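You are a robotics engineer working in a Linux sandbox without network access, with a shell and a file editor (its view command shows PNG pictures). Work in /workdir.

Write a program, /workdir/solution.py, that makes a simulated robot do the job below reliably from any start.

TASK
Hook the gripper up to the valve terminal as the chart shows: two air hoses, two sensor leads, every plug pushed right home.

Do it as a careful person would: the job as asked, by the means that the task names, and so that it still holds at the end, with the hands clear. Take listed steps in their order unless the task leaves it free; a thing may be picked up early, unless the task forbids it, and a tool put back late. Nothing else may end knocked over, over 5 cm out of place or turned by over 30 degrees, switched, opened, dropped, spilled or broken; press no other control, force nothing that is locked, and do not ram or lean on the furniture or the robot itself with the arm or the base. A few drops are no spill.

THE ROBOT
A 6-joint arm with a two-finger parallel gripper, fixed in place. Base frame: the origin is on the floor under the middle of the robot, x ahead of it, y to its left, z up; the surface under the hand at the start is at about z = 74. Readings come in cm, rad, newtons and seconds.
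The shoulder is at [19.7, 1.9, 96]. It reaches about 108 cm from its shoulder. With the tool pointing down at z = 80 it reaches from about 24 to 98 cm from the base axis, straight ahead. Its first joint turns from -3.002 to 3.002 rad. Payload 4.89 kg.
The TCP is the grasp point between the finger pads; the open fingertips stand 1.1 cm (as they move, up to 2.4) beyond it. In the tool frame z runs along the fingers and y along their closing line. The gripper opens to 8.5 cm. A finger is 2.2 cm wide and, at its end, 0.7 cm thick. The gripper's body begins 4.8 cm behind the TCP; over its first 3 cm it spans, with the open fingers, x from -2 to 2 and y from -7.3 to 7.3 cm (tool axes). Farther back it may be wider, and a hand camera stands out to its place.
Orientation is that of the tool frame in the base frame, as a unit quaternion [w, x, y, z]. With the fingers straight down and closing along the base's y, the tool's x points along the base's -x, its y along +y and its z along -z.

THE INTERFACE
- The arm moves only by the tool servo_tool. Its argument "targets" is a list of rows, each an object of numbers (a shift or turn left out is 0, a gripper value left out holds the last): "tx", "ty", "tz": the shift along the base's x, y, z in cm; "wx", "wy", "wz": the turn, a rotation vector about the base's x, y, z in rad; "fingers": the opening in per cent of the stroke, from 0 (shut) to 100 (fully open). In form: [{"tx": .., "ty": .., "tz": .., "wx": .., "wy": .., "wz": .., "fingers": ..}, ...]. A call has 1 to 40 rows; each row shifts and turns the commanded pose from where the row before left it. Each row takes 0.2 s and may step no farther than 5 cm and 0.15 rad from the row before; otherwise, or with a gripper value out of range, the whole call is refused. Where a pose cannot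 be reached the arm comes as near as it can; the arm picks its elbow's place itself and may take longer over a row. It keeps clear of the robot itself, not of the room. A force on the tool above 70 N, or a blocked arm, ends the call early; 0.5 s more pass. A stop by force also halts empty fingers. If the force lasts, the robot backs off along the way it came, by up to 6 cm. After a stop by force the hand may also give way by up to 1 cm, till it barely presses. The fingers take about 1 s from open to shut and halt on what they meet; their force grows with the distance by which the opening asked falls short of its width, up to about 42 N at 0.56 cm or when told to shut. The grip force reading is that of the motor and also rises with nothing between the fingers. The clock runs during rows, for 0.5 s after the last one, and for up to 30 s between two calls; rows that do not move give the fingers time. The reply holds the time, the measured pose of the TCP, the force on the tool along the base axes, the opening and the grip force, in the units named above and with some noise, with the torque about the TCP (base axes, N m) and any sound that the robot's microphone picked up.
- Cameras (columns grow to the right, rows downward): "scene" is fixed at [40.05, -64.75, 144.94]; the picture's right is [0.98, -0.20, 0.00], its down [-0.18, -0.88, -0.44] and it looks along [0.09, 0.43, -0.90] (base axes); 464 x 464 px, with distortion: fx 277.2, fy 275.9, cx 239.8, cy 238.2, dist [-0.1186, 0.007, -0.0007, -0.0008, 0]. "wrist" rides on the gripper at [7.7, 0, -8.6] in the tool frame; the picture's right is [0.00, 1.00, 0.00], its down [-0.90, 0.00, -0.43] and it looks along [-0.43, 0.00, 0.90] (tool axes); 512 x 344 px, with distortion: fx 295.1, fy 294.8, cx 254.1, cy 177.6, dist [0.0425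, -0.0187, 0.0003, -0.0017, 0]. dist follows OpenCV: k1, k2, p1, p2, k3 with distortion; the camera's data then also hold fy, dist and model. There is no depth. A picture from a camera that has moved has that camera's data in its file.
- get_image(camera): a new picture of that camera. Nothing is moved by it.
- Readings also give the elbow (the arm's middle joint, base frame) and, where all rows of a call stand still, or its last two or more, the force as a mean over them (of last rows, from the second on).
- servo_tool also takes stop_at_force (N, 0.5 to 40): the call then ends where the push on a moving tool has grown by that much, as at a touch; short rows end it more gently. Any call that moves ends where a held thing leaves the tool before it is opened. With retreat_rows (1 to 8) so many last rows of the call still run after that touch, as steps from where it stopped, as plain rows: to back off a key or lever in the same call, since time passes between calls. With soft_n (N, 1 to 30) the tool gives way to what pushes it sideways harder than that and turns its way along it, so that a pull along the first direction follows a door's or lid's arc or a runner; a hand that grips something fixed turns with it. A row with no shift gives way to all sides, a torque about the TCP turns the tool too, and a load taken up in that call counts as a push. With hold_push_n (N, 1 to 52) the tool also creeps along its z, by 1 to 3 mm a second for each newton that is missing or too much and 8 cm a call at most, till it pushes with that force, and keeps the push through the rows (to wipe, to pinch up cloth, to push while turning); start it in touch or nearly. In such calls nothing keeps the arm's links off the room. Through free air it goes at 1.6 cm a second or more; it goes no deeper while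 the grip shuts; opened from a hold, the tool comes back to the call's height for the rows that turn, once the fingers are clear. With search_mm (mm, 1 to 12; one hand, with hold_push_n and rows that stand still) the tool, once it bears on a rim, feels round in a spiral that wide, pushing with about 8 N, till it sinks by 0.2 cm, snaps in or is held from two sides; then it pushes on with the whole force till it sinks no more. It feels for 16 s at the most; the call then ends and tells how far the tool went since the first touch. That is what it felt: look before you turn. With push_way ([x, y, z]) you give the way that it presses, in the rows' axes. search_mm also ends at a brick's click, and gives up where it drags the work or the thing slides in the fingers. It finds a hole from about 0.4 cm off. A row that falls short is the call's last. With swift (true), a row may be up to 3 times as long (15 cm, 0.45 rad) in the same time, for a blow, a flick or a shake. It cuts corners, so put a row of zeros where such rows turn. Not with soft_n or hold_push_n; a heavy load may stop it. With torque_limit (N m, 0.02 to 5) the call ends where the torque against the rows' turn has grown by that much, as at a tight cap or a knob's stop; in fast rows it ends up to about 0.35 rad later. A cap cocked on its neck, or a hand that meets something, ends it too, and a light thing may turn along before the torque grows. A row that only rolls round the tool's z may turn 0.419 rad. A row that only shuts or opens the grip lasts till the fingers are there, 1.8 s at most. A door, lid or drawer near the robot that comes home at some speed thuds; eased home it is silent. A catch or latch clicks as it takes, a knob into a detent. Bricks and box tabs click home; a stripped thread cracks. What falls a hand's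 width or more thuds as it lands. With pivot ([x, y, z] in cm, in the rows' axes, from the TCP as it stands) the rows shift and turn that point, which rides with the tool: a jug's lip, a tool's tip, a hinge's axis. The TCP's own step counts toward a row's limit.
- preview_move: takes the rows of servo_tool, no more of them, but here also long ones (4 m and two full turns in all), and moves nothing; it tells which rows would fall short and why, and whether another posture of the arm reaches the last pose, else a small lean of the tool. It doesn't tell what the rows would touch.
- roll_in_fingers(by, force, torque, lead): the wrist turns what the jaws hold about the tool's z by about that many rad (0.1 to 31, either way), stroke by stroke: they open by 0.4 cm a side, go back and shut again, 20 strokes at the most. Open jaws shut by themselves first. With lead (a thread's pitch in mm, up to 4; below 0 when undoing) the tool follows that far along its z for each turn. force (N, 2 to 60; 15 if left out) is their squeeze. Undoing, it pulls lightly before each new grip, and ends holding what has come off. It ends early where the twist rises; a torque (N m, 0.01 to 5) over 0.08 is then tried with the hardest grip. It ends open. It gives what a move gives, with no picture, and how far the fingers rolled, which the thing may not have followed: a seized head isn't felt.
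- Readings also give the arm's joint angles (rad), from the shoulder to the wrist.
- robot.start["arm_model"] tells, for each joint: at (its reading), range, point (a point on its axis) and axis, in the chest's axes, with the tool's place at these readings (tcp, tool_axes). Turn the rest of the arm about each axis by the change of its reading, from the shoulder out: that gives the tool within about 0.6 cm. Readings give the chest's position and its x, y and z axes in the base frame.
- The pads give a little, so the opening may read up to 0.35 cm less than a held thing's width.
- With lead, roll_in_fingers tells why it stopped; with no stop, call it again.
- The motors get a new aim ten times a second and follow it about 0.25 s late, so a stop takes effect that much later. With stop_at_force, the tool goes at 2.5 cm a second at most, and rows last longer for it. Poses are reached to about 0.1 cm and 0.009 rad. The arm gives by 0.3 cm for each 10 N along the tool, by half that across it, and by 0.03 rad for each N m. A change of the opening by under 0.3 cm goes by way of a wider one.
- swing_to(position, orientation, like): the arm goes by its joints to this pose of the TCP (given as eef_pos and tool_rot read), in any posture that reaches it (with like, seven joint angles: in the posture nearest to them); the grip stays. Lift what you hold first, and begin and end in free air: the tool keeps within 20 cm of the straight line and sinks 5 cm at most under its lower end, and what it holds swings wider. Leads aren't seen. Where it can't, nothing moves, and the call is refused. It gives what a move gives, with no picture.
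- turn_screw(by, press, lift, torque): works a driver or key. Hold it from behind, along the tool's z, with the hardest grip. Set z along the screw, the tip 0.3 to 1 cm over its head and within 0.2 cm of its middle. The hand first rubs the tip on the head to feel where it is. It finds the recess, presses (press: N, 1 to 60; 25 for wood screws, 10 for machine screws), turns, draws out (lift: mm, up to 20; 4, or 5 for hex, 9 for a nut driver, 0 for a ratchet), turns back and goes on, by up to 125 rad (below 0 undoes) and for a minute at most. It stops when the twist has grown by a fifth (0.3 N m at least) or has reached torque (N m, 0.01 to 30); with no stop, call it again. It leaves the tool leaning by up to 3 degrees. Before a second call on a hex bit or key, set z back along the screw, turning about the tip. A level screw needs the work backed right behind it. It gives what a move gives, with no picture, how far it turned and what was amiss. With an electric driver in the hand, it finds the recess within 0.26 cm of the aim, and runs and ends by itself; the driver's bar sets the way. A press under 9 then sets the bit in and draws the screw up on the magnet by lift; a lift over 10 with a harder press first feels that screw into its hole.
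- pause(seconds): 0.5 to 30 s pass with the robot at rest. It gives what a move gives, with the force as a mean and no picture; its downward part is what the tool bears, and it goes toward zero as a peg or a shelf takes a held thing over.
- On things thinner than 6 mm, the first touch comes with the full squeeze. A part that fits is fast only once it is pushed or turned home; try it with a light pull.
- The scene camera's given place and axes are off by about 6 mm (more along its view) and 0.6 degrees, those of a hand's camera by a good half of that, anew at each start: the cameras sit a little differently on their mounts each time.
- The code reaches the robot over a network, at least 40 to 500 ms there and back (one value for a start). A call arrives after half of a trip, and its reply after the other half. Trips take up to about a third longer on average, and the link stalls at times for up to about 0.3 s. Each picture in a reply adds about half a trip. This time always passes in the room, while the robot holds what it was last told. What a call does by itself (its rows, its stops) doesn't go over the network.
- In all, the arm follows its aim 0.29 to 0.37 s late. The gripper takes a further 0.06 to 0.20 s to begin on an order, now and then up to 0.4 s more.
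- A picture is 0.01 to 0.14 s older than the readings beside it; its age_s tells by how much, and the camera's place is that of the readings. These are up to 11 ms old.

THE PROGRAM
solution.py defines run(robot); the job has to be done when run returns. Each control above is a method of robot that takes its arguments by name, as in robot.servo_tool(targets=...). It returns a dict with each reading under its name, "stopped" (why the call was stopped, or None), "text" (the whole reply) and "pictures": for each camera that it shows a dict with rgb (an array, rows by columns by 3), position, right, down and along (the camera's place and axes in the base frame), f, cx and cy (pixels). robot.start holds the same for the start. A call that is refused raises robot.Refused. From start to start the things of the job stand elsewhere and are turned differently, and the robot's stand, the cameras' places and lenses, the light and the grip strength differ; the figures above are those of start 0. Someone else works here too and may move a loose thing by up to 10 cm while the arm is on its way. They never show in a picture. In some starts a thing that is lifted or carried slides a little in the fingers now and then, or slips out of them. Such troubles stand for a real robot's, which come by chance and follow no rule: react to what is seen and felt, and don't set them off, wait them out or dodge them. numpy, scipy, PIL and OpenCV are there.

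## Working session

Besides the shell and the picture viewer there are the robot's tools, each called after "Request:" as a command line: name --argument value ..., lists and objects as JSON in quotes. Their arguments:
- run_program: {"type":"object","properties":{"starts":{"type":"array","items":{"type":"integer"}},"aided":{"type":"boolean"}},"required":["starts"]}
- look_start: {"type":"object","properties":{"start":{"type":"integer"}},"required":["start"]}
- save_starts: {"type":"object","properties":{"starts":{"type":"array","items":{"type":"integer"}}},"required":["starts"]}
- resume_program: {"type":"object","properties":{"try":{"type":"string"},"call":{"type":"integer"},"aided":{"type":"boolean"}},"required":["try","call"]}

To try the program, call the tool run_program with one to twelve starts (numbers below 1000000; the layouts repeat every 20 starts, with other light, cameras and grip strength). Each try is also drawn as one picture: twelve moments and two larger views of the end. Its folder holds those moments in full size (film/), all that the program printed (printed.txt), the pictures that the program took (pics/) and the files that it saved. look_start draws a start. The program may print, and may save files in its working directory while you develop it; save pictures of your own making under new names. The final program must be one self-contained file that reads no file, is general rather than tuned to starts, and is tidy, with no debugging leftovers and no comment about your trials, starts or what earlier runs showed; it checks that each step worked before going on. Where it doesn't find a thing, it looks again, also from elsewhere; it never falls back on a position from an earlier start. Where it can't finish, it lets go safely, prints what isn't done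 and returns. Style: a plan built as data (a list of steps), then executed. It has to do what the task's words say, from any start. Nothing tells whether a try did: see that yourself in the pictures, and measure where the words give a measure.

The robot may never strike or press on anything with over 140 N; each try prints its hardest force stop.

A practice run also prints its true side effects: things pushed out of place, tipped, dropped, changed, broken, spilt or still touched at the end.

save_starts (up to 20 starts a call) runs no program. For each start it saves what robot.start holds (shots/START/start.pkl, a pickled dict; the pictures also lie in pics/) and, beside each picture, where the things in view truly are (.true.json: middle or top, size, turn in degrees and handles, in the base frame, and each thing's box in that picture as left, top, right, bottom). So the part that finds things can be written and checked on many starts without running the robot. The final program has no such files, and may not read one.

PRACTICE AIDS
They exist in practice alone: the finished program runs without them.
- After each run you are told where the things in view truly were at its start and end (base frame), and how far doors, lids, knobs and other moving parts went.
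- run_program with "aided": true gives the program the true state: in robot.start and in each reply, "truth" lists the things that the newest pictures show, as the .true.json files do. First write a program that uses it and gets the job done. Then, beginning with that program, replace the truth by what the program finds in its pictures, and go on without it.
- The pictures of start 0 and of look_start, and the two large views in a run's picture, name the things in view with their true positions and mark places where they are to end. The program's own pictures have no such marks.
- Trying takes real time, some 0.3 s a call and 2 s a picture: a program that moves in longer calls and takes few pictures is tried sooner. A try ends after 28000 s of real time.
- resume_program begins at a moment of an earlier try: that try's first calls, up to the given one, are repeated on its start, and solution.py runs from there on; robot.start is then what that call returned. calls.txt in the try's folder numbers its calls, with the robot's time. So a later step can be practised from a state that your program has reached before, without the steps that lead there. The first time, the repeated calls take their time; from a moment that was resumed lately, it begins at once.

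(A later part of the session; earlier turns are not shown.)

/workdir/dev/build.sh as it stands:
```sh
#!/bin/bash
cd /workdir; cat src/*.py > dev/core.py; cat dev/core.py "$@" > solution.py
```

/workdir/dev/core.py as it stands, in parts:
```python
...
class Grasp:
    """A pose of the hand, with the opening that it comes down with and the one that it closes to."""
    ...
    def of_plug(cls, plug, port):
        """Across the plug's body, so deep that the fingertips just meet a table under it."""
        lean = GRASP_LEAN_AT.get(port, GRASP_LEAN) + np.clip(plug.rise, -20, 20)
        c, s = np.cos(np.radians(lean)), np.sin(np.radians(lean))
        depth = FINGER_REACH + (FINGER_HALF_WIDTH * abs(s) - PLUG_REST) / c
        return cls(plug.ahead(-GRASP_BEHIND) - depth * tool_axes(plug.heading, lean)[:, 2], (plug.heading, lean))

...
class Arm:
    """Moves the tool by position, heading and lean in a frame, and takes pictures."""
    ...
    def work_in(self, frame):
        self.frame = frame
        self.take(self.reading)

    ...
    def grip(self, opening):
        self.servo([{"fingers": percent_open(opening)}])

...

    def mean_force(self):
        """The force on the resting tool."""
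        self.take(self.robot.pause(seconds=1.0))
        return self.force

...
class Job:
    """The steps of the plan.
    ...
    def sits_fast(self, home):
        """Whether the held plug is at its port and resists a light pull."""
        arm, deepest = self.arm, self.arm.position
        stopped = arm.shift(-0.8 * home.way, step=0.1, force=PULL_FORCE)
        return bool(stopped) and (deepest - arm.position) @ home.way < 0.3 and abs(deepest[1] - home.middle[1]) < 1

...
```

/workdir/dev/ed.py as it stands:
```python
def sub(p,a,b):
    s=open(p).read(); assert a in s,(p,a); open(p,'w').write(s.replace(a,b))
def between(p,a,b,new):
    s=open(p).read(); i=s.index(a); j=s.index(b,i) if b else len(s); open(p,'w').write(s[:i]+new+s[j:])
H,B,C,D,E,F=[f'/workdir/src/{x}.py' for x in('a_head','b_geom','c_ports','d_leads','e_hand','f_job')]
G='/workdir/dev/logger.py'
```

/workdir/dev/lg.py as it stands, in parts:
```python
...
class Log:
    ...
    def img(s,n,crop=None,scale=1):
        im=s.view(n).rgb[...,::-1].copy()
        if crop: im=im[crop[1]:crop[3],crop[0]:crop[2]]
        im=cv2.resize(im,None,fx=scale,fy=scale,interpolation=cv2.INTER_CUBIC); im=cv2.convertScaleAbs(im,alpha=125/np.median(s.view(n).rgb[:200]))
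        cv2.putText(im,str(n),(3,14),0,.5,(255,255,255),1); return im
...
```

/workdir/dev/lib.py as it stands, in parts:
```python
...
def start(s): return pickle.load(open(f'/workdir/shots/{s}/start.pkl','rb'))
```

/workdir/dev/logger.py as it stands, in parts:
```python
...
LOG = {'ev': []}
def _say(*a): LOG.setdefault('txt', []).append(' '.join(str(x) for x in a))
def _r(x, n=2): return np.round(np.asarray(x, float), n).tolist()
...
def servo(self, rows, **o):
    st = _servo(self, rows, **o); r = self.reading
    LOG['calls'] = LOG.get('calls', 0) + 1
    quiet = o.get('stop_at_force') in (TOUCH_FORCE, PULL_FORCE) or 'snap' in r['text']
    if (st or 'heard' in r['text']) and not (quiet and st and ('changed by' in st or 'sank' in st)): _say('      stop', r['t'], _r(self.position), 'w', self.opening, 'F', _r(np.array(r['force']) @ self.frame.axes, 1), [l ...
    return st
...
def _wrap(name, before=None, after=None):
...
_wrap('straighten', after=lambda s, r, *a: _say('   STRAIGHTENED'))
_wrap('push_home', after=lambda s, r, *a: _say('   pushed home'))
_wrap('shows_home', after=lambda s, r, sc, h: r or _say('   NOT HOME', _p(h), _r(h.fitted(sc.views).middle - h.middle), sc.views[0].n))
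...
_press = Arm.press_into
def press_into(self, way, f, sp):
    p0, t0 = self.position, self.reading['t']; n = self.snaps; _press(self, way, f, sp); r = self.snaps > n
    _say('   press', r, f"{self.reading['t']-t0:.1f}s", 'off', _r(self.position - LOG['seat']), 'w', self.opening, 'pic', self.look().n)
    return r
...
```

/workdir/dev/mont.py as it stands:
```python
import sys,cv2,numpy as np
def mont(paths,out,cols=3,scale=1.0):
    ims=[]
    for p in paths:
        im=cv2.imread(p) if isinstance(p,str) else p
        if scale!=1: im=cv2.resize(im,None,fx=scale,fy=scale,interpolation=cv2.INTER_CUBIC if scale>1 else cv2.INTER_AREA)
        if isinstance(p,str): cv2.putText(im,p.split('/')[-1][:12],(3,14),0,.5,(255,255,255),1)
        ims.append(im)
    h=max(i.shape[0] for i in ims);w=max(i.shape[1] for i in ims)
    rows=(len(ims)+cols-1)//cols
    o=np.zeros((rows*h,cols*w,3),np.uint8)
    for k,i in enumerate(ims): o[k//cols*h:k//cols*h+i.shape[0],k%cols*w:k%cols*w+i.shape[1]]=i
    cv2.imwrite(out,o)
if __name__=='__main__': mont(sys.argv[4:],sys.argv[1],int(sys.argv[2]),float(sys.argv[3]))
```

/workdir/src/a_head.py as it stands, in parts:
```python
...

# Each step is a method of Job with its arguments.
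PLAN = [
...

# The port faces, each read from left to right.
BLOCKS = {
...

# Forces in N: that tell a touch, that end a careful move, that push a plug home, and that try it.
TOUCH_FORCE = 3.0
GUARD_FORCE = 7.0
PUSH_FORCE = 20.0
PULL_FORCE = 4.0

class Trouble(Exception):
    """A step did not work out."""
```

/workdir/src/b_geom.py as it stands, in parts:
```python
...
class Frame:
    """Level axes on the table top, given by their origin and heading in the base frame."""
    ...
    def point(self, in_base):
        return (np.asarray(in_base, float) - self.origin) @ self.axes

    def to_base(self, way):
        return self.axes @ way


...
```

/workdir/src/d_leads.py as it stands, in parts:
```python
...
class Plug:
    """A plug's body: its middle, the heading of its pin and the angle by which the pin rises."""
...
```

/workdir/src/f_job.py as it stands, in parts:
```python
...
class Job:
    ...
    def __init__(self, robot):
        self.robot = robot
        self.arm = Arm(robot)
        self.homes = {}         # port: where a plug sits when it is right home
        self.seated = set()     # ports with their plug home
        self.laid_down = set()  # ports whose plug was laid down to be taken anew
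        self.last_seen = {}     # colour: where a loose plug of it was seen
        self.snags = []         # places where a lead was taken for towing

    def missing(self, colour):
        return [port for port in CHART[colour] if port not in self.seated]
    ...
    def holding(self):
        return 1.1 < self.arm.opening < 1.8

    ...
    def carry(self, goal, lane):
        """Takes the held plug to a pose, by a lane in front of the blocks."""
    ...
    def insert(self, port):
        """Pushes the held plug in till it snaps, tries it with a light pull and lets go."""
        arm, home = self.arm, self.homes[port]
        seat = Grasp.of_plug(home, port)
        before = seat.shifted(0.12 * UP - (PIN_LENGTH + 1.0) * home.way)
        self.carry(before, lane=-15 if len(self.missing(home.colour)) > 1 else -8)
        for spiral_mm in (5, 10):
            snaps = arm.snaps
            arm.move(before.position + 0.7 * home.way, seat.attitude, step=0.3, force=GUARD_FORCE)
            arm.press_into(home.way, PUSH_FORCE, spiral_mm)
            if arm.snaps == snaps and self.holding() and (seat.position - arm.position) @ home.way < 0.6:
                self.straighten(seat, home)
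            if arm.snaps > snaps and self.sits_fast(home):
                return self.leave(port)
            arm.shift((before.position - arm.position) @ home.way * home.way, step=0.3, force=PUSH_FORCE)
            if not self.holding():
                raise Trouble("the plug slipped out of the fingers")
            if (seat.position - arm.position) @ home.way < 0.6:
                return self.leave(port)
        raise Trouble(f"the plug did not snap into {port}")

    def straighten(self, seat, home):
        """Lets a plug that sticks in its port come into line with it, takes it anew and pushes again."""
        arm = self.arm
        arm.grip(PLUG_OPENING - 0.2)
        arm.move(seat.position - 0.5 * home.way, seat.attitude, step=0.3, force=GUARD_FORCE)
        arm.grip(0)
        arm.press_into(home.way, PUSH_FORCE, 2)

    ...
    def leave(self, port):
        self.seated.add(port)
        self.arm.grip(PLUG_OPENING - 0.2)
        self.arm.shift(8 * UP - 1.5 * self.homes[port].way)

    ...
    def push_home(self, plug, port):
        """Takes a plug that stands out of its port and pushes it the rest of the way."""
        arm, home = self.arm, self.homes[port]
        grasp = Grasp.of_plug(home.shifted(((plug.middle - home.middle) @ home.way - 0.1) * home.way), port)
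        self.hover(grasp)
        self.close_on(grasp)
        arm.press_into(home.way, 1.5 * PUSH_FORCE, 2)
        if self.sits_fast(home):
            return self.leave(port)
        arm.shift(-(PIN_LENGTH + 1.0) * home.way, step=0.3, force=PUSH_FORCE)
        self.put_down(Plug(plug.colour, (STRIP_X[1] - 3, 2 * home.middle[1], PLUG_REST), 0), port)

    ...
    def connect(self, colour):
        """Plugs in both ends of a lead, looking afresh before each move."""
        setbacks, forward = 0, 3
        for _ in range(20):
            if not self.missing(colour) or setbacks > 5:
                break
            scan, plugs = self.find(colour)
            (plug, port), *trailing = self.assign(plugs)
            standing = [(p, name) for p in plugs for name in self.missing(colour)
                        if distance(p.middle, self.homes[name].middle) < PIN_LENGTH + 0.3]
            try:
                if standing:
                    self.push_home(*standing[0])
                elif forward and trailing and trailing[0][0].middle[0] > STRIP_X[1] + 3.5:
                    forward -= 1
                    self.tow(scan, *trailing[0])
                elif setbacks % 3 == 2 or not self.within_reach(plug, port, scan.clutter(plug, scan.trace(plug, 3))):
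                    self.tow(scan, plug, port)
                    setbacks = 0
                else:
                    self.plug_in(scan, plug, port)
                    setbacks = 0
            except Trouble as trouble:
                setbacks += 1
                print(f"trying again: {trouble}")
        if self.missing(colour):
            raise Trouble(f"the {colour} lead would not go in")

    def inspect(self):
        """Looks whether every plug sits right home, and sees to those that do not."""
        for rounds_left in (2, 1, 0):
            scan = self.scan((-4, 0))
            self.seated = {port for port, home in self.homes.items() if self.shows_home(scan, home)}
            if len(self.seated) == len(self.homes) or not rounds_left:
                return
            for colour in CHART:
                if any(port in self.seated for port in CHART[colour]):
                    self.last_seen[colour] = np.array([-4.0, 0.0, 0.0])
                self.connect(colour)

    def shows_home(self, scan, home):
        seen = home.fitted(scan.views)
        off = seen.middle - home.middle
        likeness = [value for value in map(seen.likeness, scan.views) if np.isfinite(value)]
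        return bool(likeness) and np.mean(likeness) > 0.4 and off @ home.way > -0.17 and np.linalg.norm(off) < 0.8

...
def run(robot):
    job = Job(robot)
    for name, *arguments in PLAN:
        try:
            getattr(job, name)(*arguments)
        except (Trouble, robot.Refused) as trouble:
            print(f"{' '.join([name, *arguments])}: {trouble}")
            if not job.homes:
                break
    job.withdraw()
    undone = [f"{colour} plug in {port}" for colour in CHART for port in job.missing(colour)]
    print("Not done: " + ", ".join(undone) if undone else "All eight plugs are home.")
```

View /workdir/v/a.png

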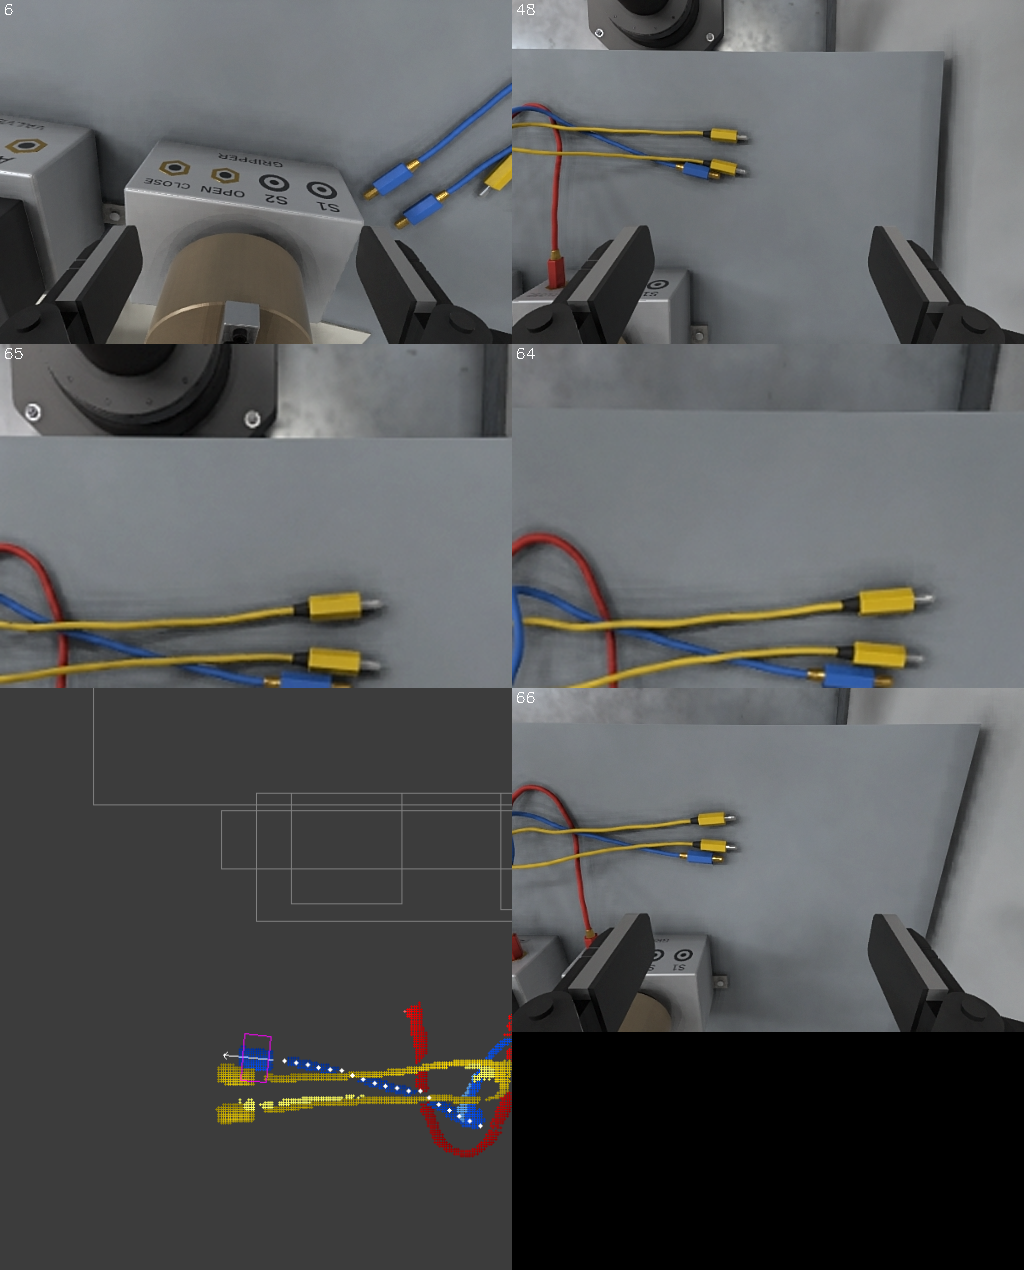

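```bash
cd /workdir/dev && grep -h -A12 "pics \[48\]" ../runs/022_start113/log.txt | cut -c1-230; grep -h -A10 "pics \[42\]" ../runs/022_start117/log.txt | cut -c1-230; cat > t16.py <<'E'
from lg import *
rows=[]
for d,ns in (('022_start113',(53,54,55,56,57)),('022_start117',(47,48,49,50,51)),('022_start111',(43,44,45,45,45))):
    L=Log(d); rows.append(np.hstack([L.img(n,(196,120,316,300),2) if L.ev[n]['k']=='pic' else np.zeros((360,240,3),np.uint8) for n in ns]))
cv2.imwrite('../v/a.png',np.vstack(rows))
E
python3 t16.py; grep -h "press" ../runs/02[02]_*/log.txt | awk '{print $2,$3}' | sort | uniq -c | sort -k3 -n | awk '{printf "%s %s x%s; ",$2,$3,$1}'
```

```text
t327 find blue [-11.9, 13.4, 0.7] h74 r0 -> OPEN pics [48]
   grip 1.59 err [-0.03, -0.04, 0.04] F [-0.4, 0.2, -0.2] pic 53
   carried 1.59 err [-0.08, 0.0, -0.15] pic 54
      stop 371.2 [-2.47, 8.51, 6.68] w 1.59 F [-1.6, -1.1, -0.4] ['the tool went since the first touch: [0.42, -0.42, 0.2]'] stopped in row 3: it sank and bears again, or is held from two sides; the c
   press False 6.3s off [-0.17, 0.01, 0.34] w 1.59 pic 55
   press False 17.7s off [-0.19, -0.06, 0.01] w 1.57 pic 56
   STRAIGHTENED
   press True 4.8s off [0.03, 0.04, 0.09] w 1.57 pic 57
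t418 find yellow [5.6, 29.4, 0.7] h25 r0 -> IN 1 pics [58]
   + [3.0, 34.0] h26
   tow [3.0, 33.0] h26 lean10 roll0 open2.6 by [-11.0, -2.0]
   grip 1.49 err [0.05, -0.06, 0.06] F [-0.1, -1.0, 3.5] pic 62
t456 find yellow [5.6, 29.4, 0.7] h23 r0 -> IN 1 pics [63]
t228 find blue [-8.8, 11.2, 0.7] h37 r0 -> OPEN pics [42]
   grip 1.62 err [-0.04, -0.22, 0.05] F [0.4, -0.1, -0.1] pic 47
   carried 1.62 err [0.2, -0.0, -0.0] pic 48
   press False 19.0s off [-0.19, -0.1, 0.25] w 1.62 pic 49
   press False 17.4s off [-0.11, -0.03, 0.07] w 1.36 pic 50
   STRAIGHTENED
   press True 4.8s off [0.25, 0.03, 0.25] w 1.36 pic 51
t321 find yellow [0.5, 28.9, 0.7] h-31 r0 -> IN 1 pics [52]
   + [3.0, 33.0] h-29
   tow [-4.0, 38.0] h-35 CABLE by [-10.0, -5.0]
   grip 0.41/4N err [0.07, -0.06, 0.04] F [-1.0, -0.9, 0.1] pic 56
True 4.0s x1; True 4.1s x3; True 4.2s x2; True 4.3s x5; True 4.4s x2; True 4.5s x6; True 4.6s x5; True 4.7s x11; True 4.8s x19; True 4.9s x8; True 5.0s x7; True 5.1s x3; True 5.2s x5; True 5.3s x7; True 5.4s x7; True 5.5s x8; True 5.6s x4; True 5.7s x9; True 5.8s x8; True 5.9s x8; True 6.0s x5; True 6.1s x6; True 6.2s x3; False 6.3s x1; True 6.3s x4; True 6.4s x3; False 6.7s x1; True 6.8s x1; True 6.9s x1; True 7.2s x1; True 8.4s x1; True 9.2s x1; True 9.3s x1; True 9.5s x1; True 10.4s x2; True 10.7s x1; True 12.3s x1; False 17.4s x1; False 17.7s x1; False 18.2s x2; False 19.0s x1; 
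```

View /workdir/v/a.png

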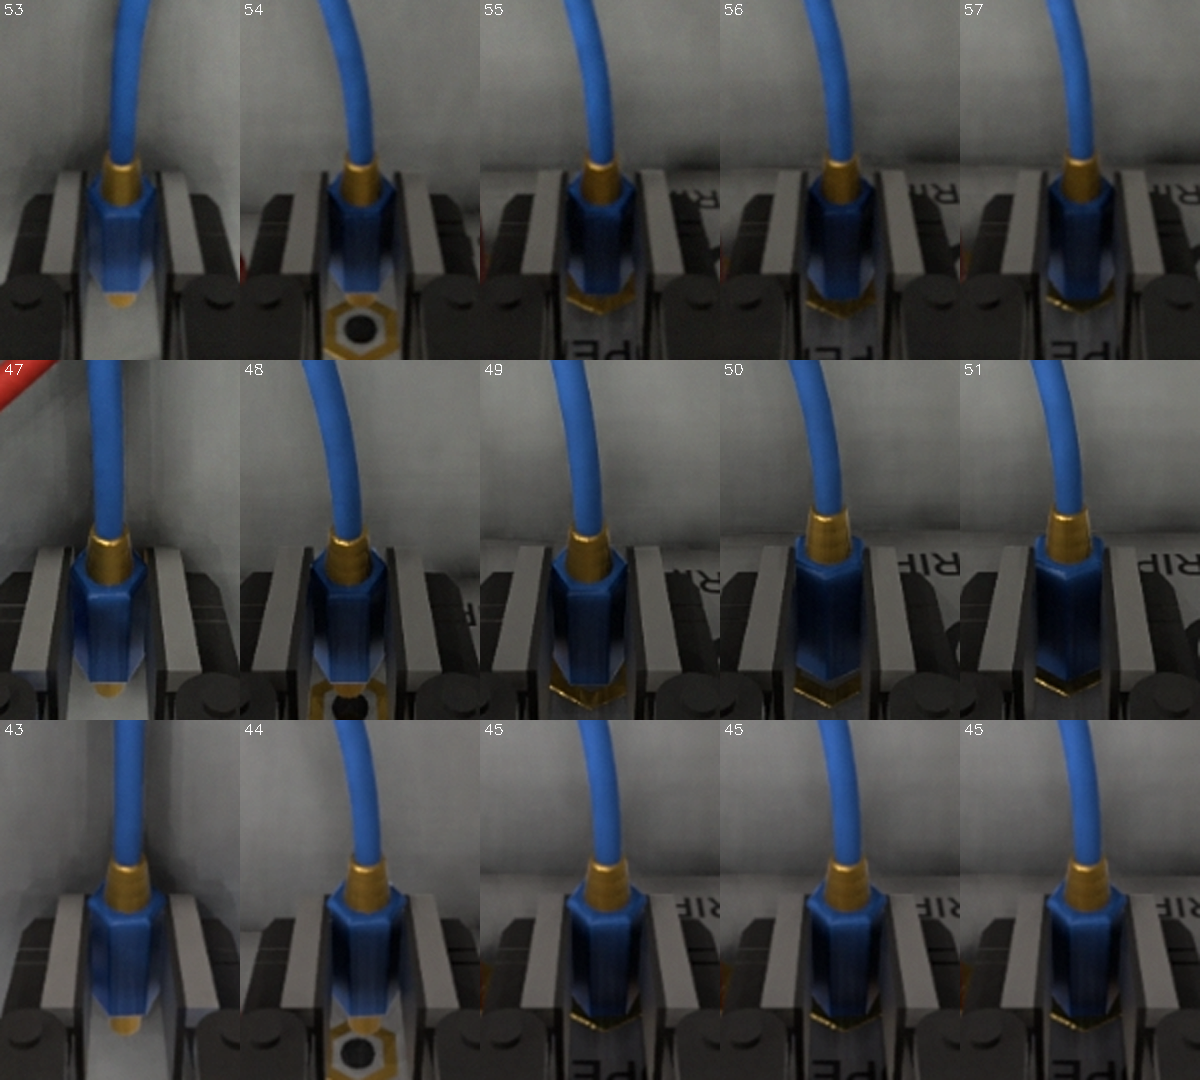

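```bash
cd /workdir/dev && cat exp_head.py; head -30 exp3.py; grep -n -E " (37[01]\.[0-9]) s" ../runs/022_start113/calls.txt; python3 - <<'E'
from lg import *
for d,n in (('022_start117',49),('020_start104',113),('022_start113',55)):
    L=Log(d); t=L.ev[n]['t']; print(d,t,[l.strip() for l in open(f'../runs/{d}/calls.txt') if l.split()[1:2] and abs(float(l.split()[1])-t)<0.4])
E
```

```text
import numpy as np, pickle
from scipy.spatial.transform import Rotation as Rot
def pose(h,t):
    h,t=np.radians(h),np.radians(t)
    R=np.array([[-np.cos(t),0,np.sin(t)],[0,1,0],[-np.sin(t),0,-np.cos(t)]])
    return Rot.from_euler('z',h).as_matrix()@R
def vec(h): return np.array([np.cos(np.radians(h)),np.sin(np.radians(h)),0])
Z=np.array([0,0,1.]); A=vec(-45); L=vec(45)
STD=('t','eef_pos','tool_rot','force','mean force','wrist_torque','grip_width','grip_force','joint angles','elbow','chest position','chest axes',"joints allow a turn about the tool's z of")
class B:
    def __init__(s,robot): s.robot=robot; s.r=robot.start
    def cur(s):
        q=s.r['tool_rot']; return np.array(s.r['eef_pos']),Rot.from_quat([q[1],q[2],q[3],q[0]]).as_matrix()
    def rep(s,tag):
        r=s.r; print(tag,r['t'],r['eef_pos'],r['force'],r.get('mean force'),r['grip_width'],[l for l in r['text'].split('\n') if l.split(':')[0] not in STD])
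    def go(s,p,R=None,f=None,step=4,still=1,rep=False,**kw):
        p0,R0=s.cur(); R=R0 if R is None else R; d=np.array(p)-p0; w=Rot.from_matrix(R@R0.T).as_rotvec()
        n=int(max(np.linalg.norm(d)/step,np.linalg.norm(w)/.12))+1
        row=dict(zip(['tx','ty','tz','wx','wy','wz'],map(float,np.r_[d,w]/n)))
        if f is not None: row['fingers']=f
        s.r=s.robot.servo_tool(targets=[row]*n+[{}]*still,**kw)
        if rep or s.r['stopped']: s.rep('go')
    def by(s,d,**kw): s.go(s.cur()[0]+d,**kw)
    def pic(s,name,cam='scene',tag=''):
        r=s.robot.get_image(camera=cam); p,R=s.cur()
        out=[t for t in r.get('truth',[]) if t['name']==name+' plug']
        print('  ',tag,'tcp a,l,z',round(p@A,1),round(p@L,1),round(p[2],1),' | '.join(f"a {np.array(t['centre'])@A:.1f} l {np.array(t['centre'])@L:.1f} z {t['centre'][2]} h {(t['yaw']+135+180)%360-180} t {t['tilt']}" for t in out))
        return out
    def pick(s,c,h,T=12,back=.4):
        R=pose(h,T); c=np.array(c); g=c-vec(h)*back
        tcp=g-R[:,2]*1.9; tcp[2]=74+2.38*np.cos(np.radians(T))+1.1*np.sin(np.radians(T))+.05
        s.go(tcp+Z*8,R,35); s.go(tcp,R,step=1.5); s.r=s.robot.servo_tool(targets=[{'fingers':0}]); s.rep('shut')
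        p,R=s.cur(); s.inh=(c-p)@R; s.T=T
    def insert(s,port,a=A):
        R=pose(-45,s.T); home=np.array(port)-a*1.3-R@s.inh
        s.go(home-a*4,R,step=2); s.go(home-a*1.6,R,step=1)
        s.r=s.robot.servo_tool(targets=[{}]*5,hold_push_n=20,push_way=list(a),search_mm=5); s.rep('search')
    def release(s):
        s.r=s.robot.servo_tool(targets=[{'fingers':28}]); s.by(Z*10-A*2)

def run(robot):
    global GRASP_LEAN
    job=Job(robot); job.survey(); arm=job.arm; fr=arm.frame; h=heading_of(fr.axes[:,0])
    def truth(c):
        T=robot.get_image(camera='wrist')['truth']; out=[]
        for t in T:
            if t['name']==c+' plug':
                hd=wrap(t['yaw']+90-h); hd=hd if abs(hd)<90 else hd+180
                p=Plug(c,fr.point(t['centre']),hd); q=Plug(c,p.ahead(-.22),hd); q.tilt=t['tilt']; out.append(q)
        return out
    out=open('res.txt','w')
    def say(*a): print(*a,file=out,flush=True)
    arm.rise_to(23); arm.move(np.array([-12,0,20.]),0,0,8.5)
    for name,f in (('plain',lambda:(arm.shift(-3*UP,step=.3),arm.shift(3*UP))),('guard',lambda:(arm.shift(-3*UP,step=.3,force=7),arm.shift(3*UP))),('guard2',lambda:(arm.shift(-3*UP),arm.shift(3*UP,step=2,force=7))),('grip',lambda:(arm.shift(-3*UP),arm.grip(0),arm.shift(3*UP),arm.grip(2.6))),('pause',lambda:(arm.shift(-3*UP),arm.shift(3*UP),robot.pause(seconds=1)))):
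        e=[]
        for k in range(5): f(); e.append((arm.position-arm.aim[0]).round(2)[2])
        say(name,np.array(e))
    for c,st in (('green',(-4,-28)),('red',(-12,-15))):
        arm.rise_to(23); arm.move(np.array([*st,26.]),0,0,8.5)
        ps=[p for p in truth(c) if Grasp.of_plug(p).room()>.6]
        if not ps: continue
        p=max(ps,key=lambda p:abs(p.middle[1]))
        for k in range(24):
            GRASP_LEAN=(12,3)[k%2]
            g=Grasp.of_plug(Plug(c,[*p.middle[:2],PLUG_REST],p.heading))
            if k==0: job.hover(g)
            arm.move(g.position+1*UP,g.heading,g.lean,g.opening); s0=arm.move(g.position-.6*UP,step=.15,force=3); e0=(arm.position-g.position)[2]
            arm.grip(0); w0=arm.opening; e=(arm.position-g.position)[2]; fz=arm.reading['force'][2]
            s=arm.shift(8*UP,step=2,force=7); w1=arm.opening
168:168 371.2 s servo_tool
169:169 371.5 s get_image
022_start117 278.4 ['134 278.4 s servo_tool', '135 278.5 s get_image']
020_start104 698.5 ['300 698.5 s servo_tool']
022_start113 371.2 ['168 371.2 s servo_tool', '169 371.5 s get_image']
```

```bash
cd /workdir && cat > solution.py <<'E'
import numpy as np
A = np.array([1, -1, 0]) / 2 ** .5
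def run(robot):
    p0 = np.array(robot.start["eef_pos"]); t0 = robot.start["t"]
    print([l[:300] for l in robot.start["text"].split("\n") if l.startswith(("stopped", "heard", "the tool went"))])
    for n, rows in ((15, 10), (20, 10), (25, 10), (30, 10)):
        r = robot.servo_tool(targets=[{}] * rows, hold_push_n=n, push_way=A.tolist())
        heard = [l for l in r["text"].split("\n") if l.startswith("heard")]
        print(n, round(r["t"] - t0, 1), round((np.array(r["eef_pos"]) - p0) @ A, 2), round(r["eef_pos"][2] - p0[2], 2), round(np.array(r["force"]) @ A, 1), r["force"][2], r["grip_width"], r["grip_force"], heard, r["stopped"])
        if heard: break
E
```

```text
(no output)
```

Request:
resume_program --try "022_start113" --call 168

```text
start 113: the program ran to its end; ended at 375 s after 3 calls; force stops 0; side effects: gt blue a is still touched; picture: runs/023_start113/film.png
truly, at the start (base frame, cm): yellow sensor lead middle [68.8, -18.6, 74.3]; yellow plug middle [82.7, -20.8, 74.6], turned -109.0 degrees; yellow plug middle [81.1, -25.3, 74.6], turned -109.0 degrees; blue air hose middle [55.7, -15.6, 74.4]; blue plug middle [67.5, -18.0, 74.7], turned -112.0 degrees; blue plug middle [65.6, -22.5, 74.7], turned -113.0 degrees; red air hose middle [24.6, -49.7, 74.3]; red plug middle [36.6, -48.9, 74.7], turned -98.0 degrees; red plug middle [35.9, -53.7, 74.7], turned -98.0 degrees; green sensor lead middle [21.9, -61.5, 74.3]; green plug middle [34.6, -67.3, 74.6], turned -125.0 degrees; green plug middle [31.9, -71.3, 74.6], turned -125.0 degrees
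truly, at the end (base frame, cm): yellow sensor lead middle [68.8, -18.7, 74.3]; blue air hose middle [47.6, -33.5, 77.1]; blue plug middle [61.4, -35.2, 78.7], turned -136.0 degrees; blue plug middle [49.3, -47.2, 78.5], turned -136.0 degrees; red air hose middle [47.3, -33.2, 76.5]; red plug middle [58.8, -37.8, 78.5], turned -135.0 degrees; red plug middle [51.9, -44.7, 78.5], turned -135.0 degrees; green sensor lead middle [21.9, -61.5, 74.3]; green plug middle [34.6, -67.3, 74.6], turned -125.0 degrees; green plug middle [31.9, -71.3, 74.6], turned -125.0 degrees; hook-up chart middle [77.8, -58.2, 92.8], turned -123.0 degrees
['the tool went since the first touch: [0.4, -0.39, 0.1]', 'stopped in row 3: it sank and bears again, or is held from two sides; the commanded pose is now the measured one']
15 3.0 0.03 0.02 -14.7 5.5 1.6 22.8 [] None
20 6.0 0.06 0.01 -18.7 3.2 1.6 23.5 [] None
25 9.0 0.47 -0.13 -21.8 1.6 1.6 23.0 ['heard: snap'] None
```

Request:
resume_program --try "022_start117" --call 134

```text
start 117: the program ran to its end; ended at 276 s after 4 calls; force stops 0; side effects: gt blue a is still touched; picture: runs/024_start117/film.png
truly, at the start (base frame, cm): yellow sensor lead middle [90.5, -8.2, 74.3]; yellow plug middle [95.8, -21.2, 74.6], turned -168.0 degrees; yellow plug middle [91.2, -22.2, 74.6], turned -168.0 degrees; blue air hose middle [70.0, -18.0, 74.3]; blue plug middle [76.6, -28.0, 74.7], turned -157.0 degrees; blue plug middle [72.2, -29.8, 74.7], turned -157.0 degrees; red air hose middle [44.9, -47.4, 74.3]; red plug middle [51.4, -57.4, 74.7], turned -158.0 degrees; red plug middle [47.0, -59.1, 74.7], turned -158.0 degrees; green sensor lead middle [40.7, -73.3, 74.3]; green plug middle [54.7,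 -73.5, 74.6], turned -101.0 degrees; green plug middle [53.8, -78.3, 74.6], turned -101.0 degrees
truly, at the end (base frame, cm): yellow sensor lead middle [90.5, -8.2, 74.3]; blue air hose middle [61.8, -33.5, 76.9]; blue plug middle [75.5, -35.2, 78.6], turned -135.0 degrees; blue plug middle [63.5, -47.2, 78.5], turned -135.0 degrees; red air hose middle [63.4, -32.2, 76.3]; red plug middle [72.9, -37.8, 78.5], turned -135.0 degrees; red plug middle [66.0, -44.7, 78.5], turned -136.0 degrees; green sensor lead middle [40.7, -73.3, 74.3]; green plug middle [54.7, -73.5, 74.6], turned -101.0 degrees; green plug middle [53.8, -78.3, 74.6], turned -101.0 degrees; hook-up chart middle [97.2, -57.5, 92.8], turned -129.0 degrees
['the tool went since the first touch: [0.4, -0.41, 0.21]', 'stopped in row 3: it sank and bears again, or is held from two sides; the commanded pose is now the measured one']
15 2.8 0.04 0.03 -14.1 2.1 1.61 26.1 [] None
20 5.6 0.04 0.03 -18.2 2.3 1.61 25.9 [] None
25 8.4 0.18 -0.11 -23.1 2.9 1.61 26.2 [] None
30 11.2 0.69 -0.32 -32.0 -4.0 1.61 26.0 ['heard: snap'] None
```

```bash
cd /workdir/dev && cat > e24.py <<'E'
from ed import *
between(H,'# Each step is a method','# The port faces','''# Each step is a method of Job with its arguments. The plan ends at the first inspection that is
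# passed; a later round sees only to the plugs that are not yet home.
ROUND = [
    ("connect", "red"),
    ("connect", "blue"),
    ("connect", "yellow"),
    ("connect", "green"),
    ("inspect",),
]
PLAN = [("survey",), *ROUND, *ROUND, *ROUND]

''')
sub(H,'''# Forces in N: that tell a touch, that end a careful move, that push a plug home, and that try it.
''','''# Forces in N: that tell a touch, that end a careful move, that push a plug home, that push a stiff
# one home, and that try it.
''')
sub(H,'''PUSH_FORCE = 20.0
''','''PUSH_FORCE = 22.0
FIRM_FORCES = (28.0, 35.0)
''')
sub(E,'''    def mean_force(self):''','''    def press_firmly(self, way):
        """Pushes along a way, harder by steps, till something snaps."""
        snaps = self.snaps
        for force in FIRM_FORCES:
            if self.snaps == snaps:
                self.servo([{}] * 10, hold_push_n=force, push_way=self.frame.to_base(way).tolist())

    def mean_force(self):''')
sub(F,'''            if arm.snaps == snaps and self.holding() and (seat.position - arm.position) @ home.way < 0.6:
                self.straighten(seat, home)
''','''            if arm.snaps == snaps and entered():
                arm.press_firmly(home.way)
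            if arm.snaps == snaps and entered():
                self.straighten(seat, home)
''')
sub(F,'''        self.carry(before, lane=-15''','''
        def entered():
            return self.holding() and (seat.position - arm.position) @ home.way < 0.6

        self.carry(before, lane=-15''')
sub(F,'''            if (seat.position - arm.position) @ home.way < 0.6:
                return self.leave(port)
        raise''','''            if entered():
                return self.leave(port)
        raise''')
sub(F,'''        arm.grip(0)
        arm.press_into(home.way, PUSH_FORCE, 2)''','''        arm.grip(0)
        arm.press_firmly(home.way)''')
sub(F,'arm.press_into(home.way, 1.5 * PUSH_FORCE, 2)','arm.press_firmly(home.way)')
between(F,'    def inspect(self):','    def shows_home','''    def inspect(self):
        """Looks whether every plug sits right home."""
        scan = self.scan((-4, 0))
        believed, self.seated = self.seated, {port for port, home in self.homes.items() if self.shows_home(scan, home)}
        for port in believed - self.seated:
            self.last_seen[self.homes[port].colour] = self.homes[port].middle
        self.passed = len(self.seated) == len(self.homes)

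''')
sub(F,'''        self.snags = []         # places where a lead was taken for towing
''','''        self.snags = []         # places where a lead was taken for towing
        self.passed = False     # whether an inspection showed every plug home
''')
sub(F,'''            if not job.homes:
                break
''','''        if job.passed or not job.homes:
            break
''')
sub(F,'setbacks > 5','setbacks > 3')
sub(F,'raise Trouble(f"the {colour} lead would not go in")','raise Trouble(f"the {colour} lead is not in yet")')
sub(G,"_wrap('push_home'","""_firm = Arm.press_firmly
def press_firmly(self, way):
    n = self.snaps; _firm(self, way); _say('   FIRM', self.snaps > n, _r(self.force, 0), _r(self.position - LOG['seat']))
Arm.press_firmly = press_firmly
_wrap('push_home'""")
E
python3 e24.py && ./build.sh dev/logger.py && python3 -c "import core" && sed -n '/    def insert/,/    def put_down/p;/    def connect/,$p' ../src/f_job.py
```

```text
    def insert(self, port):
        """Pushes the held plug in till it snaps, tries it with a light pull and lets go."""
        arm, home = self.arm, self.homes[port]
        seat = Grasp.of_plug(home, port)
        before = seat.shifted(0.12 * UP - (PIN_LENGTH + 1.0) * home.way)

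        def entered():
            return self.holding() and (seat.position - arm.position) @ home.way < 0.6

        self.carry(before, lane=-15 if len(self.missing(home.colour)) > 1 else -8)
        for spiral_mm in (5, 10):
            snaps = arm.snaps
            arm.move(before.position + 0.7 * home.way, seat.attitude, step=0.3, force=GUARD_FORCE)
            arm.press_into(home.way, PUSH_FORCE, spiral_mm)
            if arm.snaps == snaps and entered():
                arm.press_firmly(home.way)
            if arm.snaps == snaps and entered():
                self.straighten(seat, home)
            if arm.snaps > snaps and self.sits_fast(home):
                return self.leave(port)
            arm.shift((before.position - arm.position) @ home.way * home.way, step=0.3, force=PUSH_FORCE)
            if not self.holding():
                raise Trouble("the plug slipped out of the fingers")
            if entered():
                return self.leave(port)
        raise Trouble(f"the plug did not snap into {port}")

    def straighten(self, seat, home):
        """Lets a plug that sticks in its port come into line with it, takes it anew and pushes again."""
        arm = self.arm
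        arm.grip(PLUG_OPENING - 0.2)
        arm.move(seat.position - 0.5 * home.way, seat.attitude, step=0.3, force=GUARD_FORCE)
        arm.grip(0)
        arm.press_firmly(home.way)

    def sits_fast(self, home):
        """Whether the held plug is at its port and resists a light pull."""
        arm, deepest = self.arm, self.arm.position
        stopped = arm.shift(-0.8 * home.way, step=0.1, force=PULL_FORCE)
        return bool(stopped) and (deepest - arm.position) @ home.way < 0.3 and abs(deepest[1] - home.middle[1]) < 1

    def leave(self, port):
        self.seated.add(port)
        self.arm.grip(PLUG_OPENING - 0.2)
        self.arm.shift(8 * UP - 1.5 * self.homes[port].way)

    def put_down(self, place, port):
    def connect(self, colour):
        """Plugs in both ends of a lead, looking afresh before each move."""
        setbacks, forward = 0, 3
        for _ in range(20):
            if not self.missing(colour) or setbacks > 3:
                break
            scan, plugs = self.find(colour)
            (plug, port), *trailing = self.assign(plugs)
            standing = [(p, name) for p in plugs for name in self.missing(colour)
                        if distance(p.middle, self.homes[name].middle) < PIN_LENGTH + 0.3]
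            try:
                if standing:
                    self.push_home(*standing[0])
                elif forward and trailing and trailing[0][0].middle[0] > STRIP_X[1] + 3.5:
                    forward -= 1
                    self.tow(scan, *trailing[0])
                elif setbacks % 3 == 2 or not self.within_reach(plug, port, scan.clutter(plug, scan.trace(plug, 3))):
                    self.tow(scan, plug, port)
                    setbacks = 0
                else:
                    self.plug_in(scan, plug, port)
                    setbacks = 0
            except Trouble as trouble:
                setbacks += 1
                print(f"trying again: {trouble}")
        if self.missing(colour):
            raise Trouble(f"the {colour} lead is not in yet")

    def inspect(self):
        """Looks whether every plug sits right home."""
        scan = self.scan((-4, 0))
        believed, self.seated = self.seated, {port for port, home in self.homes.items() if self.shows_home(scan, home)}
        for port in believed - self.seated:
            self.last_seen[self.homes[port].colour] = self.homes[port].middle
        self.passed = len(self.seated) == len(self.homes)

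    def shows_home(self, scan, home):
        seen = home.fitted(scan.views)
        off = seen.middle - home.middle
        likeness = [value for value in map(seen.likeness, scan.views) if np.isfinite(value)]
        return bool(likeness) and np.mean(likeness) > 0.4 and off @ home.way > -0.17 and np.linalg.norm(off) < 0.8

    def withdraw(self):
        """Lets go and lifts the hand clear."""
        if self.homes:
            self.arm.grip(max(self.arm.opening, PLUG_OPENING))
            self.arm.rise_to(LOOK_HEIGHT)


def run(robot):
    job = Job(robot)
    for name, *arguments in PLAN:
        try:
            getattr(job, name)(*arguments)
        except (Trouble, robot.Refused) as trouble:
            print(f"{' '.join([name, *arguments])}: {trouble}")
        if job.passed or not job.homes:
            break
    job.withdraw()
    undone = [f"{colour} plug in {port}" for colour in CHART for port in job.missing(colour)]
    print("Not done: " + ", ".join(undone) if undone else "All eight plugs are home.")
```

```bash
cd /workdir/dev && cat > e25.py <<'E'
from ed import *
between(E,'    def press_into(self','    def mean_force','''    def press(self, way, force, rows=10, **options):
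        self.servo([{}] * rows, hold_push_n=force, push_way=self.frame.to_base(way).tolist(), **options)

    def press_into(self, way, spiral_mm):
        """Pushes along a way and feels round for a hole."""
        self.press(way, PUSH_FORCE, rows=3, search_mm=spiral_mm)

    def press_firmly(self, way):
        """Pushes along a way, harder by steps till something snaps, and eases off."""
        snaps = self.snaps
        for force in FIRM_FORCES:
            if self.snaps == snaps:
                self.press(way, force)
        self.press(way, 1.0)

''')
sub(F,'arm.press_into(home.way, PUSH_FORCE, spiral_mm)','arm.press_into(home.way, spiral_mm)')
sub(F,'setbacks % 3 == 2','setbacks == 2')
sub(G,'def press_into(self, way, f, sp):','def press_into(self, way, sp):')
sub(G,'_press(self, way, f, sp)','_press(self, way, sp)')
E
python3 e25.py && cat > res.py <<'E'
"""usage: res.py RUN 'seated,ports' body.py  -> solution.py that resumes with that run's bench state"""
import sys,subprocess
from lg import *
L=Log(sys.argv[1]); subprocess.run(['/workdir/dev/build.sh','dev/logger.py'])
homes={k:(p.colour,p.middle.tolist(),p.heading) for k,p in L.homes.items()}
body=''.join('    '+l for l in open(sys.argv[3]))
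open('/workdir/solution.py','a').write(f'''
def _run(robot):
    job=Job(robot); arm=job.arm; arm.mount=np.array({L.L['mount'].tolist()}); arm.work_in(Frame({L.L['origin'][0]},{L.L['origin'][1]},{L.L['heading']}))
    job.homes={{k:Plug(*v) for k,v in {homes}.items()}}; job.seated=set({[p for p in sys.argv[2].split(',') if p]})
{body}
''')
E
cat > b1.py <<'E'
home=job.homes['OPEN']; LOG['seat']=Grasp.of_plug(home,'OPEN').position
arm.press_firmly(home.way); p=arm.position
print(job.sits_fast(home), arm.position-p, arm.force)
job.leave('OPEN'); job.inspect(); print(sorted(job.seated), LOG['txt'][0])
E
python3 res.py 022_start117 A,B,CLOSE b1.py
```

```text
(no output)
```

Request:
resume_program --try "022_start117" --call 134

```text
start 117: the program ran to its end; ended at 281 s after 12 calls; force stops 0; side effects: none; picture: runs/025_start117/film.png
truly, at the start (base frame, cm): yellow sensor lead middle [90.5, -8.2, 74.3]; yellow plug middle [95.8, -21.2, 74.6], turned -168.0 degrees; yellow plug middle [91.2, -22.2, 74.6], turned -168.0 degrees; blue air hose middle [70.0, -18.0, 74.3]; blue plug middle [76.6, -28.0, 74.7], turned -157.0 degrees; blue plug middle [72.2, -29.8, 74.7], turned -157.0 degrees; red air hose middle [44.9, -47.4, 74.3]; red plug middle [51.4, -57.4, 74.7], turned -158.0 degrees; red plug middle [47.0, -59.1, 74.7], turned -158.0 degrees; green sensor lead middle [40.7, -73.3, 74.3]; green plug middle [54.7, -73.5, 74.6], turned -101.0 degrees; green plug middle [53.8, -78.3, 74.6], turned -101.0 degrees
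truly, at the end (base frame, cm): yellow sensor lead middle [90.5, -8.2, 74.3]; yellow plug middle [95.8, -21.2, 74.6], turned -168.0 degrees; yellow plug middle [91.2, -22.2, 74.6], turned -168.0 degrees; blue air hose middle [61.6, -33.5, 76.8]; blue plug middle [75.3, -35.1, 78.6], turned -135.0 degrees; blue plug middle [63.5, -47.2, 78.5], turned -135.0 degrees; red air hose middle [63.4, -32.2, 76.3]; red plug middle [72.9, -37.8, 78.5], turned -135.0 degrees; red plug middle [66.0, -44.7, 78.5], turned -136.0 degrees; green sensor lead middle [40.7, -73.3, 74.3]; green plug middle [54.7, -73.5, 74.6], turned -101.0 degrees; green plug middle [53.8, -78.3, 74.6], turned -101.0 degrees; hook-up chart middle [97.2, -57.5, 92.8], turned -129.0 degrees
True [-0.00706792  0.00707422  0.        ] [-1.90940861 -0.49412422 -1.5       ]
['A', 'B', 'CLOSE']       stop 267.7 [-1.85, 8.52, 6.41] w 1.61 F [-10.3, -2.3, -5.7] ['heard: snap'] None
```

```bash
cd /workdir && cat runs/025_start117/log.txt | cut -c1-250; tail -14 runs/025_start117/calls.txt; cat > dev/b1.py <<'E'
home=job.homes['OPEN']; LOG['seat']=S=Grasp.of_plug(home,'OPEN').position
def say(tag):
    T=[t for t in robot.get_image(camera='wrist').get('truth',[]) if t['name']=='blue plug']
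    P=[arm.frame.point(t['centre']) for t in T]; P=[p for p in P if p[1]>0]
    print(tag, round(arm.reading['t'],1), (arm.position-S).round(2), arm.force.round(0), [l for l in arm.reading['text'].split('\n') if l.startswith('heard')], np.round(P,2))
say('start')
for f,n in ((28,10),(35,10),(35,10),(15,5),(8,5),(1,10),(1,10)):
    arm.press(home.way,f,n); say(f)
print(job.sits_fast(home)); say('pull')
job.leave('OPEN'); say('left')
E
cd dev; python3 res.py 022_start117 A,B,CLOSE b1.py
```

```text
      stop 267.7 [-1.85, 8.52, 6.41] w 1.61 F [-10.3, -2.3, -5.7] ['heard: snap'] None
   FIRM True [4.0, -0.0, -7.0] [0.27, 0.04, 0.19]
   NOT HOME blue [-1.5, 8.5, 4.4] h-0 r0 [-0.2, -0.08, 0.31] 0
   NOT HOME yellow [-1.5, 15.7, 4.4] h-0 r0 [-0.03, -0.02, 0.04] 0
   NOT HOME yellow [-1.5, -12.1, 4.4] h0 r0 [0.0, 0.01, 0.06] 0
   NOT HOME green [-1.5, 12.1, 4.4] h-0 r0 [0.0, -0.0, -0.02] 0
   NOT HOME green [-1.5, -15.7, 4.4] h0 r0 [0.0, 0.03, 0.04] 0
133 259.4 s servo_tool
134 264.9 s servo_tool
135 267.7 s servo_tool
136 270.5 s servo_tool
137 271.2 s servo_tool
138 272.6 s servo_tool
139 274.2 s servo_tool
140 275.8 s servo_tool
141 277.2 s servo_tool
142 277.2 s get_image
143 278.9 s servo_tool
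144 279.0 s get_image
145 280.6 s servo_tool
146 280.7 s get_image
```

Request:
resume_program --try "022_start117" --call 134 --aided true

```text
start 117: the program ran to its end; ended at 289 s after 20 calls; force stops 0; side effects: none; picture: runs/026_start117/film.png
truly, at the start (base frame, cm): yellow sensor lead middle [90.5, -8.2, 74.3]; yellow plug middle [95.8, -21.2, 74.6], turned -168.0 degrees; yellow plug middle [91.2, -22.2, 74.6], turned -168.0 degrees; blue air hose middle [70.0, -18.0, 74.3]; blue plug middle [76.6, -28.0, 74.7], turned -157.0 degrees; blue plug middle [72.2, -29.8, 74.7], turned -157.0 degrees; red air hose middle [44.9, -47.4, 74.3]; red plug middle [51.4, -57.4, 74.7], turned -158.0 degrees; red plug middle [47.0, -59.1, 74.7], turned -158.0 degrees; green sensor lead middle [40.7, -73.3, 74.3]; green plug middle [54.7, -73.5, 74.6], turned -101.0 degrees; green plug middle [53.8, -78.3, 74.6], turned -101.0 degrees
truly, at the end (base frame, cm): yellow sensor lead middle [90.5, -8.2, 74.3]; yellow plug middle [95.8, -21.2, 74.6], turned -168.0 degrees; yellow plug middle [91.2, -22.2, 74.6], turned -168.0 degrees; blue air hose middle [61.6, -33.5, 76.8]; blue plug middle [75.3, -35.0, 78.6], turned -135.0 degrees; blue plug middle [63.5, -47.2, 78.5], turned -135.0 degrees; red air hose middle [63.4, -32.2, 76.3]; red plug middle [72.9, -37.8, 78.5], turned -135.0 degrees; red plug middle [66.0, -44.7, 78.5], turned -136.0 degrees; green sensor lead middle [40.7, -73.3, 74.3]; green plug middle [54.7, -73.5, 74.6], turned -101.0 degrees; green plug middle [53.8, -78.3, 74.6], turned -101.0 degrees; hook-up chart middle [97.2, -57.5, 92.8], turned -129.0 degrees
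start 264.9 [-0.2   0.03  0.44] [-3. -1. -1.] [] [[-1.59  8.52  4.9 ]]
28 267.9 [0.39 0.02 0.13] [-17.  -2.  -2.] ['heard: snap'] [[-1.24  8.45  4.7 ]]
35 270.8 [0.62 0.   0.1 ] [-30.  -3.  -3.] [] [[-1.17  8.52  4.6 ]]
35 273.7 [0.66 0.   0.09] [-29.  -2.  -4.] [] [[-1.17  8.52  4.6 ]]
15 275.7 [0.62 0.   0.11] [-14.  -2.  -6.] [] [[-1.17  8.52  4.6 ]]
8 277.6 [0.52 0.02 0.15] [-10.  -2.  -7.] [] [[-1.31  8.52  4.6 ]]
1 280.5 [0.42 0.02 0.16] [-4. -2. -7.] [] [[-1.45  8.52  4.7 ]]
1 283.4 [0.42 0.02 0.16] [-0. -3. -7.] [] [[-1.45  8.52  4.7 ]]
True
pull 284.6 [0.37 0.04 0.16] [ 3. -0. -8.] [] [[-1.45  8.52  4.7 ]]
left 288.7 [-0.89 -0.11  8.33] [ 1. -0.  1.] [] [[-1.45  8.52  4.6 ]]
```

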